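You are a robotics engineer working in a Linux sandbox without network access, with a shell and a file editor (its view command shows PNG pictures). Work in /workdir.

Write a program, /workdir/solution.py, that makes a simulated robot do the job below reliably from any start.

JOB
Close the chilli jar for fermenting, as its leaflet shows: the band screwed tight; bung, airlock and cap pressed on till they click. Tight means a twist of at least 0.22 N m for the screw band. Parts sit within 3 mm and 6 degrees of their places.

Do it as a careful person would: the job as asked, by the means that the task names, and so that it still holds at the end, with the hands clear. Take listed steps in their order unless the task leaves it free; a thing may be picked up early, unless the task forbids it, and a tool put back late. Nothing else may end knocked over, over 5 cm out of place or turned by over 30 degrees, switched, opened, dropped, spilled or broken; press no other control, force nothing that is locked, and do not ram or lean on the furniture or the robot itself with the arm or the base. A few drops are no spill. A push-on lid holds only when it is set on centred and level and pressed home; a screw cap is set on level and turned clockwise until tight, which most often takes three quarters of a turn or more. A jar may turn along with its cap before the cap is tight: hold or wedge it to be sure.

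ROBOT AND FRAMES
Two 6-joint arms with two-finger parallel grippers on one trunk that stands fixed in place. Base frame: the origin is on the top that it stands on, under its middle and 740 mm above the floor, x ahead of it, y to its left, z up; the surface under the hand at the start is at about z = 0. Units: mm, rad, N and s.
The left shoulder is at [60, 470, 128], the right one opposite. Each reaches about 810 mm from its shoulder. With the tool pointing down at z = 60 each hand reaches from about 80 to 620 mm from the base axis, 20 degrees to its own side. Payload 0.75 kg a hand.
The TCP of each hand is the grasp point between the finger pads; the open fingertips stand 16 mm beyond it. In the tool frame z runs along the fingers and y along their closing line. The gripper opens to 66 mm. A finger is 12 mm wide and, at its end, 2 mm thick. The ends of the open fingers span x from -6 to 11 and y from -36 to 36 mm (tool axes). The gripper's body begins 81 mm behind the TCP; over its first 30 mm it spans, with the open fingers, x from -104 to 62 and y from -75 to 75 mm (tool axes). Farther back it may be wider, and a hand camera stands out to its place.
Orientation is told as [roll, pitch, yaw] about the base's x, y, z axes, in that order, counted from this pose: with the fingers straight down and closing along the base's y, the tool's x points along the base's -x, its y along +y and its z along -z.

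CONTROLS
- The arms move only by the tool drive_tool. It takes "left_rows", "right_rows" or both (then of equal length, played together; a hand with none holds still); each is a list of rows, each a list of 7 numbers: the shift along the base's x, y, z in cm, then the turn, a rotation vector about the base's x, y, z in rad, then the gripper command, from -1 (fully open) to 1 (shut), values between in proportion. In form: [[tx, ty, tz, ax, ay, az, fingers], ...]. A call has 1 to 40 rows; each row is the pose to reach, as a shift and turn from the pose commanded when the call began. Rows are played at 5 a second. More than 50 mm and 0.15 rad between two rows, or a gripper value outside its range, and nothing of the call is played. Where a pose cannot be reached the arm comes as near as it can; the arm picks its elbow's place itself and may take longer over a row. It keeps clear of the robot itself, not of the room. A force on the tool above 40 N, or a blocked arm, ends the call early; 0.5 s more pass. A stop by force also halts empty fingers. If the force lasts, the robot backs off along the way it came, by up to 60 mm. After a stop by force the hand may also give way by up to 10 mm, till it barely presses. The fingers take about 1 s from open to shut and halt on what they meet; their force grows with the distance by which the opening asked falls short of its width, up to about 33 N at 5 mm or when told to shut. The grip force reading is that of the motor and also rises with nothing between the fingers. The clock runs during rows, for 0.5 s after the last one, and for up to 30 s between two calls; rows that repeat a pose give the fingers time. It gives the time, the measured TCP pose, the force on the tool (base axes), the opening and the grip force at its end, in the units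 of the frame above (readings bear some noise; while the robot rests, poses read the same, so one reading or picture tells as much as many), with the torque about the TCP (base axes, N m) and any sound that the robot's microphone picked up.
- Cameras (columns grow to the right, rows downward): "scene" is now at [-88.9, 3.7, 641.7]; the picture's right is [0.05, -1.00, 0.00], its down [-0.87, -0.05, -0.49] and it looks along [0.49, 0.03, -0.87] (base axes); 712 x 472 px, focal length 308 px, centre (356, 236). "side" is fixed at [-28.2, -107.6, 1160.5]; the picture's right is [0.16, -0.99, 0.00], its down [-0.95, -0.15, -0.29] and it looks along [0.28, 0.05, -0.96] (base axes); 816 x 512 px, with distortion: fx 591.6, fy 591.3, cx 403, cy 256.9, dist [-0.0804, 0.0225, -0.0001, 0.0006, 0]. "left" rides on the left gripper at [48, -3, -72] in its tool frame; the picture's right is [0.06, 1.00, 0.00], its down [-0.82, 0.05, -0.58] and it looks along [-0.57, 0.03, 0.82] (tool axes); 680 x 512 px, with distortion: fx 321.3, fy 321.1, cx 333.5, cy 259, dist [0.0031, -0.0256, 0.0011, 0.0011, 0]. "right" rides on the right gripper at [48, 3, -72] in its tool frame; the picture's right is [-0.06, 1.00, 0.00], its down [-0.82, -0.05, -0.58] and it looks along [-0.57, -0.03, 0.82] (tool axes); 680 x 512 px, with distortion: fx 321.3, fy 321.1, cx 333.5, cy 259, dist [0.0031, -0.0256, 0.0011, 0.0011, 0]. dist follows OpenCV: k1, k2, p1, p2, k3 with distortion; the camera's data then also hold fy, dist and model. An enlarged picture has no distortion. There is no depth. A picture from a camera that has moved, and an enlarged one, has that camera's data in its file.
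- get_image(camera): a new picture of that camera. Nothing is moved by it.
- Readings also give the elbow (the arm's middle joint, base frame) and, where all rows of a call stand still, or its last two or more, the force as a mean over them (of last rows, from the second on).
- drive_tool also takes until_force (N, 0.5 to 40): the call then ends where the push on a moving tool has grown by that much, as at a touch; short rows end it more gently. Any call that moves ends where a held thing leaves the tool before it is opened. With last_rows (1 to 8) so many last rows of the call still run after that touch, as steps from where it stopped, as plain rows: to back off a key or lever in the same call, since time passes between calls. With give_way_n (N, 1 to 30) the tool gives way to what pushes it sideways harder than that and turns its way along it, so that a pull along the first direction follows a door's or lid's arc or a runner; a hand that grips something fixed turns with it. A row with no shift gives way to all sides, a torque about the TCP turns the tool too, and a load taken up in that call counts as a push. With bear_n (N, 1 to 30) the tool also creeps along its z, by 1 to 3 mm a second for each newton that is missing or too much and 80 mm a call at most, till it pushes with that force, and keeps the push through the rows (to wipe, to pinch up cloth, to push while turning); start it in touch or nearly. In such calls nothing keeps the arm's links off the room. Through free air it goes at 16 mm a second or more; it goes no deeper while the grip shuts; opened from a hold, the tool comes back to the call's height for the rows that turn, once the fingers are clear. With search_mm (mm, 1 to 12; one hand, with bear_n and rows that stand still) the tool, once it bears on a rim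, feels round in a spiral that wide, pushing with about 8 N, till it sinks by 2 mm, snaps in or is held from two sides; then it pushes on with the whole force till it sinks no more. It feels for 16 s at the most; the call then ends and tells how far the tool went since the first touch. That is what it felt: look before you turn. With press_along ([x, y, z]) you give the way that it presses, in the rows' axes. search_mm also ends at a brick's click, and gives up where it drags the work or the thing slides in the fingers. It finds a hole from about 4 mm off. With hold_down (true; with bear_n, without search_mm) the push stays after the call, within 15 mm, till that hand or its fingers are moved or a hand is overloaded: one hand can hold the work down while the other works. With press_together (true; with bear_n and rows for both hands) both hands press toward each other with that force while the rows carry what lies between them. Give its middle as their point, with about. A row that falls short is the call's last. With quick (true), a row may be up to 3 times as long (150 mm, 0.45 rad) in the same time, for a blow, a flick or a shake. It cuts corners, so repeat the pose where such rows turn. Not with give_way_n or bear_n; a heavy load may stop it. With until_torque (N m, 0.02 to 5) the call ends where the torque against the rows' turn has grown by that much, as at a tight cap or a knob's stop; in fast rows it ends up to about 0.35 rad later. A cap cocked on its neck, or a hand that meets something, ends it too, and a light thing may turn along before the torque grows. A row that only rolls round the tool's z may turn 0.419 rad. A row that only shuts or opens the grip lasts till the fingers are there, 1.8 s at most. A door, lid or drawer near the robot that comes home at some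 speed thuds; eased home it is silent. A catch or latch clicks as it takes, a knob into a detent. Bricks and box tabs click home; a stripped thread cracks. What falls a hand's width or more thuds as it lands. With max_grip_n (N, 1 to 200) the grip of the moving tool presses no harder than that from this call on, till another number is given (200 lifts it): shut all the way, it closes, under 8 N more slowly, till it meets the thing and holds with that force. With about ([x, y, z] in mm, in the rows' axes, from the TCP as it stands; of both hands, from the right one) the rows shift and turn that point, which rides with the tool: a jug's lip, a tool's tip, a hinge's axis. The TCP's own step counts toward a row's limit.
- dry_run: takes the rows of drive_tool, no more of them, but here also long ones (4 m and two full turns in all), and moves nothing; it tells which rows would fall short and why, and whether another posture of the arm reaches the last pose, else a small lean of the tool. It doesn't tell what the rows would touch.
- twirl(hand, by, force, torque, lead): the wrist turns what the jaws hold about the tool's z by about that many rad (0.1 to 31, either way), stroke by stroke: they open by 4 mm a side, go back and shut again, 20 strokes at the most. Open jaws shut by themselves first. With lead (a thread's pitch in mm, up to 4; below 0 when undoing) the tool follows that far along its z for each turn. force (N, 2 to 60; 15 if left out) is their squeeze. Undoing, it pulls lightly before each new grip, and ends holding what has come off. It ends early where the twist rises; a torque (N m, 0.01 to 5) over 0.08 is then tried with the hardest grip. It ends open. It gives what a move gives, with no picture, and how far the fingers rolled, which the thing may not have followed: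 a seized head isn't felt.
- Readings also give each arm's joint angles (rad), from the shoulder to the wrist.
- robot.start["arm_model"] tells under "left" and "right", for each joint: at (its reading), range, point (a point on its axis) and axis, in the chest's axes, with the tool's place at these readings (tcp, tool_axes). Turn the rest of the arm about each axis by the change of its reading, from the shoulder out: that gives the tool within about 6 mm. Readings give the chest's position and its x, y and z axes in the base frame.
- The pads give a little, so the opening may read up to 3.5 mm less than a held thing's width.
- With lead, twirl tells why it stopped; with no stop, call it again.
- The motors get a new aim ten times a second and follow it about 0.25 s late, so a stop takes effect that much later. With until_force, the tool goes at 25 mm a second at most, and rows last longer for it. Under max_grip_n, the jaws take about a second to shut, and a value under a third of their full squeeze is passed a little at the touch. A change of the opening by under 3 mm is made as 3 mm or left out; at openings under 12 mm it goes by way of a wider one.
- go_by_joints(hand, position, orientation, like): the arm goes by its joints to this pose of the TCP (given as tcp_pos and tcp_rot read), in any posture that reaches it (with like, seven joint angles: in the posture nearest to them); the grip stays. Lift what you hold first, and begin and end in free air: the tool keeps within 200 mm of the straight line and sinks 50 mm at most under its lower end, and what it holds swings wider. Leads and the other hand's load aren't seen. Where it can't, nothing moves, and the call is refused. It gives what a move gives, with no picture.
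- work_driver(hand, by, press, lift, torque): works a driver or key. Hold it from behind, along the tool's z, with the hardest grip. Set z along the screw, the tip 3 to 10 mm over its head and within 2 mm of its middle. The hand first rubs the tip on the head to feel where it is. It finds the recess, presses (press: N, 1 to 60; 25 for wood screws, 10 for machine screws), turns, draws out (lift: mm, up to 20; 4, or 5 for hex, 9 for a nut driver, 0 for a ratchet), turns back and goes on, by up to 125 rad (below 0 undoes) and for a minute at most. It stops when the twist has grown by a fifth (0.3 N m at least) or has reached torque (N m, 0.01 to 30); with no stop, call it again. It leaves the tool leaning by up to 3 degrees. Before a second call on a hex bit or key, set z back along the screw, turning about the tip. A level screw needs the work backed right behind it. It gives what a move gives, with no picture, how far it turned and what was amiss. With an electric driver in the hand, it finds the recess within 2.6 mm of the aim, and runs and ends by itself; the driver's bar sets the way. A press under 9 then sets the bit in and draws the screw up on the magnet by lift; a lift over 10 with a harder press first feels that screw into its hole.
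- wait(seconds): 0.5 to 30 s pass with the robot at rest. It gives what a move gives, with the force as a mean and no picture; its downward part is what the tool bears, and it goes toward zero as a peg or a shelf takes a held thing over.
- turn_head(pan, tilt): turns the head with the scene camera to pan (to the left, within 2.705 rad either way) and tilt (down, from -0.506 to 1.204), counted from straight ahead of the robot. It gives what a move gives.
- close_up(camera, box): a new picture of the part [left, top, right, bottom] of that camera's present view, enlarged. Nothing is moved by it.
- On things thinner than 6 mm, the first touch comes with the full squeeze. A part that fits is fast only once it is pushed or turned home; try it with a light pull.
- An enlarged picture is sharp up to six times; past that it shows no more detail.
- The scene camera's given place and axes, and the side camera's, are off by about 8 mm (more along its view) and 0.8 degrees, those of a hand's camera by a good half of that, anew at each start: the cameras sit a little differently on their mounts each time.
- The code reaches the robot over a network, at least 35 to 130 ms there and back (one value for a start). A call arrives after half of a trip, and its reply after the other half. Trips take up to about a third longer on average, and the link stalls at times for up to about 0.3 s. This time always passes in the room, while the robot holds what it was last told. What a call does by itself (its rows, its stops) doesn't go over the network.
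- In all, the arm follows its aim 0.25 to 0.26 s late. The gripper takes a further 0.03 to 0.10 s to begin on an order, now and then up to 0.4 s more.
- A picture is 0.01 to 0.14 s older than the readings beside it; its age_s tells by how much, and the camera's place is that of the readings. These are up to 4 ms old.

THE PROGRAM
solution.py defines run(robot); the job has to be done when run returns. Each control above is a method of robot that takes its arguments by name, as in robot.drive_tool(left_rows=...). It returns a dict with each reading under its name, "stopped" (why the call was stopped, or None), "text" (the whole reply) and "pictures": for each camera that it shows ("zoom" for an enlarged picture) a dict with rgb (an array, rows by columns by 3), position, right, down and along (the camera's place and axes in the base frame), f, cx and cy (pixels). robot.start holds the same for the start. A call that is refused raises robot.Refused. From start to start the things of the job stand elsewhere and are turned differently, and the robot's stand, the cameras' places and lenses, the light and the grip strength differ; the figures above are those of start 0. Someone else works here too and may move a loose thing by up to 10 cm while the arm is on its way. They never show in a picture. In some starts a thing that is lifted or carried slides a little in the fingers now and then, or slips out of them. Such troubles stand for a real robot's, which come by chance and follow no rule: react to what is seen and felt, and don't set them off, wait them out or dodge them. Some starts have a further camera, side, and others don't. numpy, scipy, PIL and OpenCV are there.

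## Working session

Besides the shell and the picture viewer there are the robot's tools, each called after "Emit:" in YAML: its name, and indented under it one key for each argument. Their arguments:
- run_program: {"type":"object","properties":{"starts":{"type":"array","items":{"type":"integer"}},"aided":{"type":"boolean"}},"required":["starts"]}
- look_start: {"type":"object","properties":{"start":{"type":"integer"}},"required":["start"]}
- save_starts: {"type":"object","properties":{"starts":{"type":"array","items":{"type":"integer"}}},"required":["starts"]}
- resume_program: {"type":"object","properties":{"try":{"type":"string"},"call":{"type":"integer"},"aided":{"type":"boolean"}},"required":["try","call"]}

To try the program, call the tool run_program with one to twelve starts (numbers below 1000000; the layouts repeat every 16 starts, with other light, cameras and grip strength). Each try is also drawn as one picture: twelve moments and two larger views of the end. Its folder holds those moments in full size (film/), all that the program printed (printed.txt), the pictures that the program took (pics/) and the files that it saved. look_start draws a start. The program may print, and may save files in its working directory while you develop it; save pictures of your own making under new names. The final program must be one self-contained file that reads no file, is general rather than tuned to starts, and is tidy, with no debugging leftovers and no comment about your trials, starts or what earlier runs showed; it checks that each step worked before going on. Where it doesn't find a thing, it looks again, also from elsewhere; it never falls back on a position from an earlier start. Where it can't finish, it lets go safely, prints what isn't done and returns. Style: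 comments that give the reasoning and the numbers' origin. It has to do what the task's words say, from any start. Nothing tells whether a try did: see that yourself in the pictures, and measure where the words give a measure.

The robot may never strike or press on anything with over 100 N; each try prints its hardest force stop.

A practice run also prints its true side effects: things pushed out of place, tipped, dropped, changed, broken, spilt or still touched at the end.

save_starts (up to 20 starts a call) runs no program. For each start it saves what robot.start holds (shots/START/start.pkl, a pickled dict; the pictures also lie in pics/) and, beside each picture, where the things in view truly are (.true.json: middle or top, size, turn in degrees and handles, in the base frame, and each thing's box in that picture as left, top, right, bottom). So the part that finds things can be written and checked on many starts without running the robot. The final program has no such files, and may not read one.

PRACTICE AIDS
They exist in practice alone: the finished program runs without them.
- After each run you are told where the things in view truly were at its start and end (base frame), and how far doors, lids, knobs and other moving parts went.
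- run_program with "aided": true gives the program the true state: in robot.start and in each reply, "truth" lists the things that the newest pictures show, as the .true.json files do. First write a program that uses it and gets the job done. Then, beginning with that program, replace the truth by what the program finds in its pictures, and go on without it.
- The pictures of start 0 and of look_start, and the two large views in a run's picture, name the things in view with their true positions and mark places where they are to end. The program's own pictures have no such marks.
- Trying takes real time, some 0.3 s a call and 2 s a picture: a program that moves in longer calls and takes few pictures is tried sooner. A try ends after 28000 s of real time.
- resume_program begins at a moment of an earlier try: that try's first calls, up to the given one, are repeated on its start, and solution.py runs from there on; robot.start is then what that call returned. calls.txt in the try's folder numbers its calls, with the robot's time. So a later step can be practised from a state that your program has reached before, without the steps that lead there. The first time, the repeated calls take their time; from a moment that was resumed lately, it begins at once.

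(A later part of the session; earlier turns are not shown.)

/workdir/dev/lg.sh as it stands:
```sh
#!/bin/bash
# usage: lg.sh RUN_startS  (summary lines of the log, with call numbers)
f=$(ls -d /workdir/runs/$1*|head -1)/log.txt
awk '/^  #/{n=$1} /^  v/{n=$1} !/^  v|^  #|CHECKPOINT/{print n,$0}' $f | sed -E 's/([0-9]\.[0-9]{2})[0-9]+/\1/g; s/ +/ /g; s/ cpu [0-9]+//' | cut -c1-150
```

View /workdir/tmp/a.png

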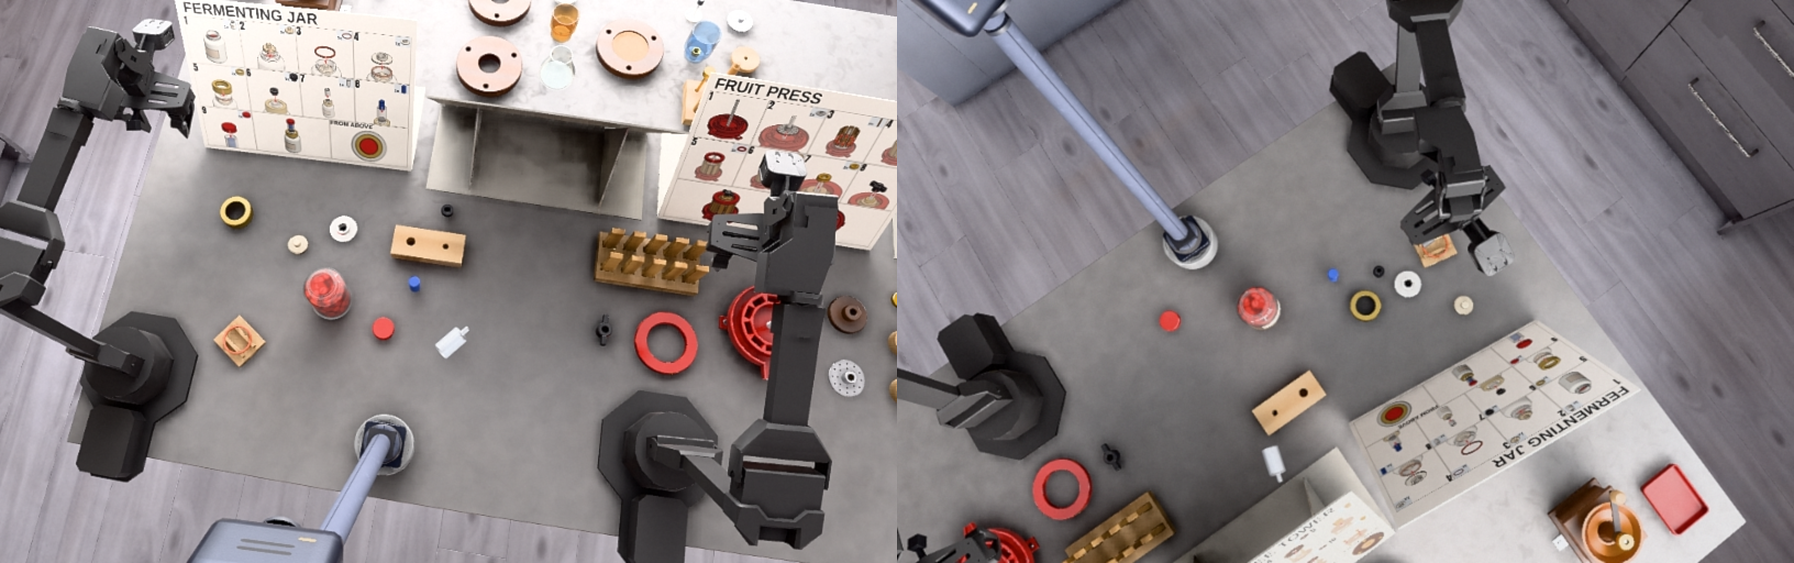

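```bash
cd /workdir && ls && wc -l src/*.py && cat src/g_bench.py
```

```text
build.py
dev
ed.py
mont.py
old
pics
runs
shots
solution.py
src
start0
tmp
  134 src/a_geom.py
  159 src/b_shapes.py
  291 src/c_vision.py
  115 src/d_survey.py
  200 src/e_arm.py
   80 src/f_room.py
  316 src/g_bench.py
  303 src/h_hands.py
  271 src/i_job.py
 1869 total
# ---------------------------------------------------------------- what stands where

# In the leaflet's order. The numbers follow from the sections above.
#   seat, rim:     the height of its place above the jar's foot, and the height that it has to clear on the way in
#   loose:         how far above that place it comes to rest before it is pressed or screwed home
#   width, grip:   what the fingers span, and the height on the part that their tips reach down to
#   squeeze, lean: the grip's force, and how far in degrees the tool may lean to the part's axis at the jar
#   waist:         height and diameter at which it is taken when it lies on its side or upside down
#   tips:          the opening that sets both fingertips on its top face, if it has to be pressed or tightened
# The rubber parts squash: the bung is held lightly, and the seal by its wall, so that both stay round.
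Part = namedtuple('Part', 'seat rim loose width grip squeeze lean waist tips')
PARTS = {
    'weight': Part(80, 106.5, 0, 14, 14.5, 20, 0, (5, 37), None),
    'seal': Part(104, 106.5, 0, 3.4, 1.5, 10, 0, None, None),
    'insert': Part(104, 108, 0, 26, 10, 20, 20, (6.5, 52), None),
    'band': Part(95, 112, 5, 60, 6, 33, 0, (10, 60), 50),
    'bung': Part(113, 121, 2.5, 23, 10.5, 3, 50, (13, 23), 15),
    'airlock': Part(115, 131, 2, 32, 42, 33, 90, (42, 32), 27),
    'float': Part(138, 181, 0, 20, 30, 12, 50, (22, 20), None),
    'cap': Part(172.5, 181, 2.5, 39, 3.5, 20, 50, (6.5, 39), 24),
}
RAILS = 16  # the height of the rails on which the seal is laid out
SPINS = pose(spin(Z, np.radians(np.arange(0, 360, 15))))


class Thing:
    def __init__(self, name):
        self.name, self.shape, self.part = name, SHAPES[name], PARTS.get(name)
        self.pose, self.mark, self.sure = None, None, False
        self.level = 0.0  # the height of what it rests on
        self.perched = False  # it lies on the jar, but not in its seat
        self.proud = None  # once it is in its seat: how much higher than home
        self.carried = False
        self.fast, self.home = False, False  # it has clicked or is tight; it has been seen in its seat since
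        self.former, self.mistaken = None, []  # its last known spot; spots where it turned out not to be
        # Slopes of its axis at rest, the usual one first. The airlock cannot stand on its stem.
        self.slopes = {'jar': [0], 'seal': [0], 'airlock': [np.pi / 2, np.pi], 'insert': [0, np.pi],
                       'weight': [0, np.pi, 2.3]}.get(name, [0, np.pi, np.pi / 2])

    @property
    def astray(self):
        return self.part and (self.perched or self.pose is None and self.carried)

    @property
    def middle(self):
        return apply(self.pose, self.shape.middle[None])[0]

    @property
    def top(self):
        return self.pose[2, 3] + self.shape.depth(angle(self.pose[:3, 2], -Z))

    def corners(self, T=None, margin=0.0):
        ring = (self.shape.radius + margin) * SPINS[::3, :3, 0]
        return apply(self.pose if T is None else T, np.vstack([ring - Z * margin, ring + Z * (self.shape.height + margin)]))

    def posts(self):
        if self.name == 'jar':
            return [(*self.pose[:2, 3], 38, 86), (*self.pose[:2, 3], 28, 107)]
        shape = self.shape
        if abs(self.pose[2, 2]) > 0.9:
            return [(*self.middle[:2], shape.radius, self.top)]
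        n = int(shape.height / shape.radius) + 1
        spots = apply(self.pose, np.outer((np.arange(n) + 0.5) / n * shape.height, Z))
        return [(x, y, np.hypot(shape.radius, shape.height / n / 2), self.top) for x, y, _ in spots]

    def at_rest(self, axis):
        """The direction nearest to this one that its axis can have at rest."""
        slope = min(self.slopes, key=lambda slope: abs(slope - angle(axis, Z)))
        return unit(axis * [1, 1, 0]) * np.sin(slope) + Z * np.cos(slope)


class Bench:
    """What stands where on the table, as far as the pictures have shown."""

    def __init__(self, survey, arms):
        self.survey, self.arms = survey, arms
        self.things = {name: Thing(name) for name in SHAPES}
        self.jar = self.things['jar']
        self.restack()
        self.aids = []  # posts for the wooden holder and the seal's rest
        self.bare = None  # on the grid: how much like the empty mat it looks
        self.spots = []  # where things have surely stood
        self.open = norm(GRID, axis=-1) > 60  # all but the feet of the mast and the arms
        for arm in arms:
            self.open &= norm(GRID[..., :2] - arm.chain.shoulder[:2], axis=-1) > 110

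    def standing(self, *but):
        held = [arm.held for arm in self.arms]
        return [thing for thing in self.things.values() if thing.pose is not None and thing not in (*held, *but)]

    def fitted(self):
        return [thing for thing in self.things.values() if thing.proud is not None]

    def room(self, *but):
        """The parts and the holder are set out to be got at, so there is a hand's room around them."""
        # The seal's rest is lower than its rails, so that fingers can get at the seal.
        posts = [(x, y, radius, top - 4 * (top == RAILS)) for x, y, radius, top in self.aids]
        posts += [post for thing in self.standing(*but) for post in thing.posts()]
        (_, right), (far, left) = self.extent()
        # A part that is lost or askew may be standing on the jar.
        tops = [thing.part.rim + thing.shape.height for thing in self.things.values() if thing.astray]
        return Room(posts, far + 40, (right - 100, left + 250), max([self.jar.shape.top, *tops]) + 20)

    def extent(self):
        """The corners of the box in which the job's things have been seen; at first, all of the grid."""
        spots = self.spots if len(self.spots) > 4 else GRID[[0, -1], [0, -1], :2]
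        return np.min(spots, 0), np.max(spots, 0)

    def free_spots(self, thing):
        """The roomiest spot of bare mat for the part in each patch between the arms, and in one before each arm."""
        reach = thing.shape.span / 2
        # Beside the jar there has to be room for the hand's body, too.
        gap = np.min([norm(GRID - [x, y, 0], axis=-1) - radius - 20 * (top > 80) for x, y, radius, top in self.room(thing).posts], 0)
        gap = np.minimum(gap - reach, 40) - 100 * (1 - cv2.blur(self.bare, (int(2 * reach / CELL) + 10,) * 2))
        for near in [*itertools.product((110, 180, 250, 320), (-70, 0, 70)), (240, 200), (240, -200)]:
            off = np.abs(GRID[..., :2] - near).max(-1)
            best = np.unravel_index(np.where(off < 35, gap - off / 5, -np.inf).argmax(), gap.shape)
            if gap[best] > 8:
                yield GRID[best], gap[best]

    def find_holder(self, views):
        """A wooden holder, 120 x 50 x 26 mm, stands between the arms, in the way of low fingers."""
        def seen(colour, height):
            return np.max([from_above(view, view.tint(colour), height) for view in views], 0)

        self.bare, wood, best = seen('mat', 0), seen('wood', 18), (0.25, None, None)
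        around = np.moveaxis(np.mgrid[-45:46, -45:46], 0, -1) * CELL
        for R in SPINS[:12, :2, :2]:
            beyond = (np.abs(around @ R) - [60, 27]).max(-1)
            inside, hem = beyond < 0, (beyond > 6) & (beyond < 24)
            score = cv2.filter2D(wood, -1, inside / inside.sum() - 1.5 * hem / hem.sum(), borderType=cv2.BORDER_REPLICATE)
            index = np.unravel_index((score * self.open * (np.abs(GRID[..., 1]) < 270)).argmax(), score.shape)
            if score[index] > best[0]:
                best = (score[index], GRID[index][:2], R[:, 0])
        _, middle, along = best
        self.aids = [post for post in self.aids if post[3] == RAILS]
        for thing in self.standing():
            self.bare[norm((GRID - thing.middle)[..., :2], axis=-1) < thing.shape.span / 2 + 10] = 1  # once it is gone
            if thing.level == RAILS and thing.name == 'seal':
                self.aids = [(*thing.middle[:2], 46, RAILS)]
        if middle is not None:
            self.aids += [(*(middle + step * along), 31, 26) for step in (-44, -15, 15, 44)]
            self.spots += [middle + [85, 0], middle - [0, 100]]

    # ---- keeping the record

    def set_down(self, thing, T, level, doubt=300):
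        """Note a thing's new place; one that stands upright on the table serves as a landmark."""
        thing.pose, thing.level, thing.mark, thing.former = T, level, None, T[:3, 3] * [1, 1, 0]
        thing.perched, thing.proud = level > 50, None
        if T[2, 2] > 0.99 and not thing.perched:
            thing.mark = self.survey.new_mark(thing.former + Z * level, doubt)
        self.restack()

    def seat(self, thing, proud):
        """Note a part in its seat. The jar slides easily, so after each touch it counts as a new landmark."""
        thing.proud, thing.perched = proud, False
        self.set_down(self.jar, self.jar.pose, 0, doubt=2)

    def forget(self, thing):
        thing.pose, thing.mark, thing.proud, thing.perched = None, None, None, False
        self.restack()

    def doubt(self, thing):
        thing.mistaken.append(thing.middle)
        self.forget(thing)

    def restack(self):
        self.jar.shape = Stack([(thing.shape, thing.part.seat + thing.proud) for thing in self.fitted()])
        for thing in self.fitted():
            thing.pose = None if self.jar.pose is None else shifted(self.jar.pose, Z * (thing.part.seat + thing.proud))

    def adjust(self, view):
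        self.survey.adjust()
        for thing in self.things.values():
            if thing.mark is not None:
                thing.pose = pose(origin=self.survey.marks[thing.mark])
        self.restack()
        self.furnish(view)

    def furnish(self, view):
        view.pose = self.survey.camera(view.camera, view.stance)
        view.solids = [(thing.shape, thing.pose) for thing in self.standing()]
        view.solids += [(arm.held.shape, arm.tool @ arm.hold) for arm in self.arms if arm.held]
        if self.jar.pose is not None:
            view.solids.append((FILLING, self.jar.pose))
        return view

    # ---- measuring what is known

    def track(self, view, thing, slack=3.0):
        """Measure a thing near the place where it is expected."""
        scatter = self.survey.scatter(view, thing.middle, thing.mark)
        T = slide(view, thing.shape, thing.pose, min(3 * scatter + slack, 45))[1]
        found = fit(view, thing.shape, T, [scatter + 3] * 3 + [0.05 if abs(T[2, 2]) > 0.9 else 0.1] * 2)
        return found if found.support > 0.25 and found.share > 0.2 else None

    def sight(self, view):
        """Measure every landmark in the view, the largest first, as each narrows the search for the next."""
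        self.furnish(view)
        seen = {}
        marks = [thing for thing in self.standing() if thing.mark is not None
                 and view.shows(thing.corners(), thing.shape).mean() > 0.5]
        for thing in sorted(marks, key=lambda thing: -thing.shape.span * view.scale(thing.middle)):
            found = thing.shape.span * view.scale(thing.middle) > 25 and self.track(view, thing)
            if found:
                seen[thing] = inv(view.pose) @ found.pose, found
                self.survey.add(view, thing.mark, found, thing.shape.radius)
                self.adjust(view)
        return {thing: found._replace(pose=view.pose @ local) for thing, (local, found) in seen.items()}

    def settled(self, thing, found):
        """A fitted pose, drawn toward the known level and slope of the thing at rest."""
        T = found.pose
        if thing.perched:
            return T
        axis = T[:3, 2]
        want = thing.at_rest(axis)
        height = thing.level + thing.shape.depth(angle(want, Z))
        rows, pulls = [np.r_[T[2, :3], 0, 0] / 0.6], [(height - T[2, 3]) / 0.6]
        for about in (X, Y) if abs(want[2]) > 0.9 else [unit(np.cross(Z, axis))]:
            rows.append(np.r_[0, 0, 0, about @ T[:3, :2]] / 0.006)
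            pulls.append(about @ swing(axis, want) / 0.006)
        rows = np.array(rows)
        step = np.linalg.solve(found.sureness + rows.T @ rows, rows.T @ pulls)
        return T @ pose(rot(np.r_[step[3:], 0]), step[:3])

    def turned_over(self, view, thing, T):
        """The pose end for end, if that explains more of the picture's edges than T does."""
        other = T @ pose(DOWNWARD, Z * thing.shape.height)
        if np.allclose(thing.at_rest(other[:3, 2]), other[:3, 2], atol=0.2):
            other = fit(view, thing.shape, slide(view, thing.shape, other, 8)[1], [3] * 3 + [0.05] * 2).pose
            # An edge in the right place agrees by 0.7 or so, one in the wrong place by 0.
            if other is not None and np.subtract(*[(agreement(view, thing.shape, P)[1] - 0.25).sum() for P in (other, T)]) > 10:
                return other

    # ---- finding what is not

    def grounded(self, view, thing, T):
        """Slide a fitted pose along the line of sight till something bears it; return that pose and level."""
        axis, middle = thing.at_rest(T[:3, 2]), apply(T, thing.shape.middle[None])[0]
        lift = thing.shape.depth(angle(axis, Z)) + axis[2] * thing.shape.height / 2
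        posts = np.array([(0, 0, 9999, 0), *((x, y, radius - 9, top) for x, y, radius, top in self.aids),
                          *(post for other in self.standing(thing) for post in other.posts())])
        for level in sorted(set(posts[posts[:, 3] < 50, 3]), key=lambda level: abs(level + lift - middle[2])):
            spot = view.on_level(view.project(middle), level + lift) - Z * lift
            under = norm(posts[:, :2] - spot[:2], axis=1) < posts[:, 2] + 0.3 * thing.shape.radius
            if posts[under, 3].max() == level:
                return thing.shape.resting(axis, spot), level
        return None, None

    def recognise_all(self, views):
        """The large things first, as small ones may lie on them; of the white ones, which look alike, the plain finds."""
        things = sorted(self.things.values(), key=lambda thing: -thing.shape.radius)
        for thing in things:
            self.recognise(views, thing, plainly=thing.shape.colour == 'white')
        for thing in things:
            if thing.shape.colour == 'white' and thing.pose is None:
                self.recognise(views, thing)

    def on_jar(self, view, thing, jar, least):
        """Note a part that shows on the jar with this likeness at least, in its seat or perched askew.

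        One that was set there is sought in its seat, one that was lost in any pose.
        """
        part, shape, foot = thing.part, thing.shape, jar[:3, 3]
        guesses = [(pose(origin=foot + Z * (part.seat + (thing.proud or 0))), 6)]
        if thing.pose is None:
            guesses += [(shape.resting(axis, foot + Z * part.rim), 30) for axis in directions([0.4, *thing.slopes], 8)]
        for T, reach in guesses:
            found = fit(view, shape, slide(view, shape, T, reach)[1], [3, 3, 4, 0.1, 0.1])
            # Over the red filling a colour may not stand out; the jar's own edges give a support of 0.4 at most.
            if found.share and (likeness(view, shape, found.pose) > least or found.support > 0.5):
                off = apply(inv(jar) @ found.pose, shape.middle[None])[0] - shape.middle - Z * part.seat
                log('CHECK', thing.name, off, np.degrees(angle(found.pose[:3, 2], Z)), thing.proud, likeness(view, shape, found.pose))
                # What has yet to be pressed or screwed home stands up to 8 mm proud.
                if norm(off[:2]) > 3 or angle(found.pose[:3, 2], Z) > 0.12 or off[2] > 5 + 7 * bool(part.tips):
                    self.set_down(thing, found.pose, found.pose[2, 3])
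                elif thing.proud is None:
                    self.seat(thing, max(off[2], 0) * bool(part.tips))
                return True
        return False

    def recognise(self, views, thing, reach=np.inf, plainly=False):
        """Look for the thing within this reach of its last known spot, and note it if it is there."""
        area = self.open if thing.former is None else self.open & (norm(GRID - thing.former, axis=-1) < reach)
        alike = [other for other in self.standing(*self.fitted()) if other.shape.colour == thing.shape.colour]
        finds = []
        # True finds have a likeness of 0.4 (the glass jar) to 0.9. What is unusual ranks lower:
        # an odd way of lying, lying on another thing, or far out from the others.
        for slopes, handicap in [(thing.slopes[:1], 0), (thing.slopes[1:], 0.12)][:2 - plainly]:
            for view in views if slopes and not any(find[0] > 0.5 for find in finds) else []:
                for score, found in search(self.furnish(view), thing.shape, area, slopes):
                    T, level = self.grounded(view, thing, found.pose)
                    if T is None or score < (0.55 if plainly else 0.33):
                        continue
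                    middle = apply(T, thing.shape.middle[None])[0]
                    if all(norm((middle - other.middle)[:2]) > other.shape.radius + 5 for other in alike):
                        score -= handicap + 0.2 * (level > 0) + 0.3 * sum(norm(middle - spot) < 30 for spot in thing.mistaken)
                        finds.append((score - norm(middle[:2] - np.clip(middle[:2], *self.extent())) / 500, view, found, T, level))
        if not finds:
            return False
        score, view, found, T, level = max(finds, key=lambda find: find[0])
        if thing.name == 'seal' and level == 0 and view.tint_at('wood', thing.corners(T, -10)).mean() > 0.3:
            self.aids.append((*view.on_level(view.project(T[:3, 3]), RAILS)[:2], 46, RAILS))
            T, level = self.grounded(view, thing, found.pose)
        self.set_down(thing, T, level)
        thing.sure = score > 0.7 or thing is self.jar or view.camera != 'scene'
        if thing.sure:
            self.spots.append(thing.middle[:2])
        if thing.mark is not None:
            self.survey.add(view, thing.mark, found, thing.shape.radius)
            self.adjust(view)
        return True
```

```bash
cd /workdir && dev/lg.sh 033_start58 | head -80; ls runs/033_start58 runs/033_start58/v | head -80
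```

```text
v59 jar (array([350.1, 147.3, 0.1]), array([0., 0., 1.])) 0.0 True None False
v59 weight (array([259.1, 462.2, 22. ]), array([ 0., 0., -1.])) 0.0 True None False
v59 seal (array([207.6, 382.2, 16. ]), array([0., 0., 1.])) 16.0 True None False
v59 insert (array([374.7, 297.8, 0.1]), array([0., 0., 1.])) 0.0 True None False
v59 band (array([467.9, 321.7, 0. ]), array([0., 0., 1.])) 0.0 True None False
v59 bung (array([443., 59., -0.]), array([0., 0., 1.])) 0.0 True None False
v59 airlock (array([233.2, 180.6, 16. ]), array([0.98, 0.19, 0. ])) 0.0 True None False
v59 float (array([186.6, -25.5, -0.1]), array([0., 0., 1.])) 0.0 True None False
v59 cap (array([246.4, 26.2, -0.1]), array([0., 0., 1.])) 0.0 True None False
v59 STEP weight t 109.6
v59 TROUBLE neither hand can bring the weight nearer to its seat
#60 STEP weight t 113.2
#60 FIND weight [259.1 462.2 0. ]
v67 FOUND weight [260. 462. 22.] [ 0. 0. -1.] 0.0
v67 TROUBLE neither hand can bring the weight nearer to its seat
#68 STEP weight t 128.8
#68 FIND weight [259.54 462.41 0. ]
v74 FOUND weight [259. 462. 22.] [ 0. 0. -1.] 0.0
v74 TROUBLE neither hand can bring the weight nearer to its seat
#75 STEP weight t 142.3
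#75 FIND weight [259.44 462.22 0. ]
v81 FOUND weight [259. 462. 22.] [ 0. 0. -1.] 0.0
v81 TROUBLE neither hand can bring the weight nearer to its seat
#82 STEP weight t 155.6
#82 FIND weight [259.49 462.38 0. ]
v88 FOUND weight [260. 463. 22.] [ 0. 0. -1.] 0.0
v88 TROUBLE neither hand can bring the weight nearer to its seat
#89 STEP weight t 168.9
#89 FIND weight [259.57 462.52 0. ]
v95 FOUND weight [197. 382. 39.] [-0.74 0.04 -0.67] 19.98
v95 TROUBLE neither hand can bring the weight nearer to its seat
#96 STEP weight t 182.6
#96 FIND weight [196.76 382.32 0. ]
v151 TROUBLE the weight is nowhere to be seen
v151 STEP weight t 298.4
v151 FIND weight [241.09 174.31 0. ]
v175 FOUND weight [402. 17. 19.] [-0.75 0.02 -0.67] 0.0
v175 TROUBLE neither hand can bring the weight nearer to its seat
v175 STEP weight t 347.8
v175 FIND weight [401.76 16.77 0. ]
v230 TROUBLE the weight is nowhere to be seen
v230 STEP weight t 473.6
v230 FIND weight [-46.32 381.57 0. ]
v251 FOUND weight [-27. -76. 19.] [ 0.74 -0.08 -0.67] 0.0
v251 TROUBLE neither hand can bring the weight nearer to its seat
v251 STEP weight t 514.3
v251 FIND weight [-26.51 -75.52 0. ]
v272 FOUND weight [-31. 144. 19.] [-0.1 0.74 -0.67] 0.0
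v272 TROUBLE neither hand can bring the weight nearer to its seat
#273 STEP weight t 566.4
#273 FIND weight [-30.71 143.71 0. ]
v300 FOUND weight [265. 460. 22.] [ 0. 0. -1.] 0.0
v300 TROUBLE neither hand can bring the weight nearer to its seat
#304 END 633.1
runs/033_start58:
calls.txt
ck_059.pkl
ck_060.pkl
ck_068.pkl
ck_075.pkl
ck_082.pkl
ck_089.pkl
ck_096.pkl
ck_151.pkl
ck_175.pkl
ck_230.pkl
ck_251.pkl
ck_273.pkl
film
film.png
log.txt
pics
printed.txt
solution.py
v

runs/033_start58/v:
006.jpg
006.pkl
007.jpg
007.pkl
008.jpg
008.pkl
009.jpg
009.pkl
010.jpg
010.pkl
011.jpg
011.pkl
015.jpg
015.pkl
018.jpg
018.pkl
020.jpg
020.pkl
023.jpg
023.pkl
025.jpg
025.pkl
031.jpg
031.pkl
034.jpg
034.pkl
036.jpg
036.pkl
039.jpg
039.pkl
041.jpg
041.pkl
048.jpg
048.pkl
052.jpg
052.pkl
056.jpg
056.pkl
059.jpg
059.pkl
063.jpg
063.pkl
067.jpg
067.pkl
070.jpg
070.pkl
074.jpg
074.pkl
077.jpg
077.pkl
081.jpg
081.pkl
084.jpg
084.pkl
088.jpg
088.pkl
091.jpg
```

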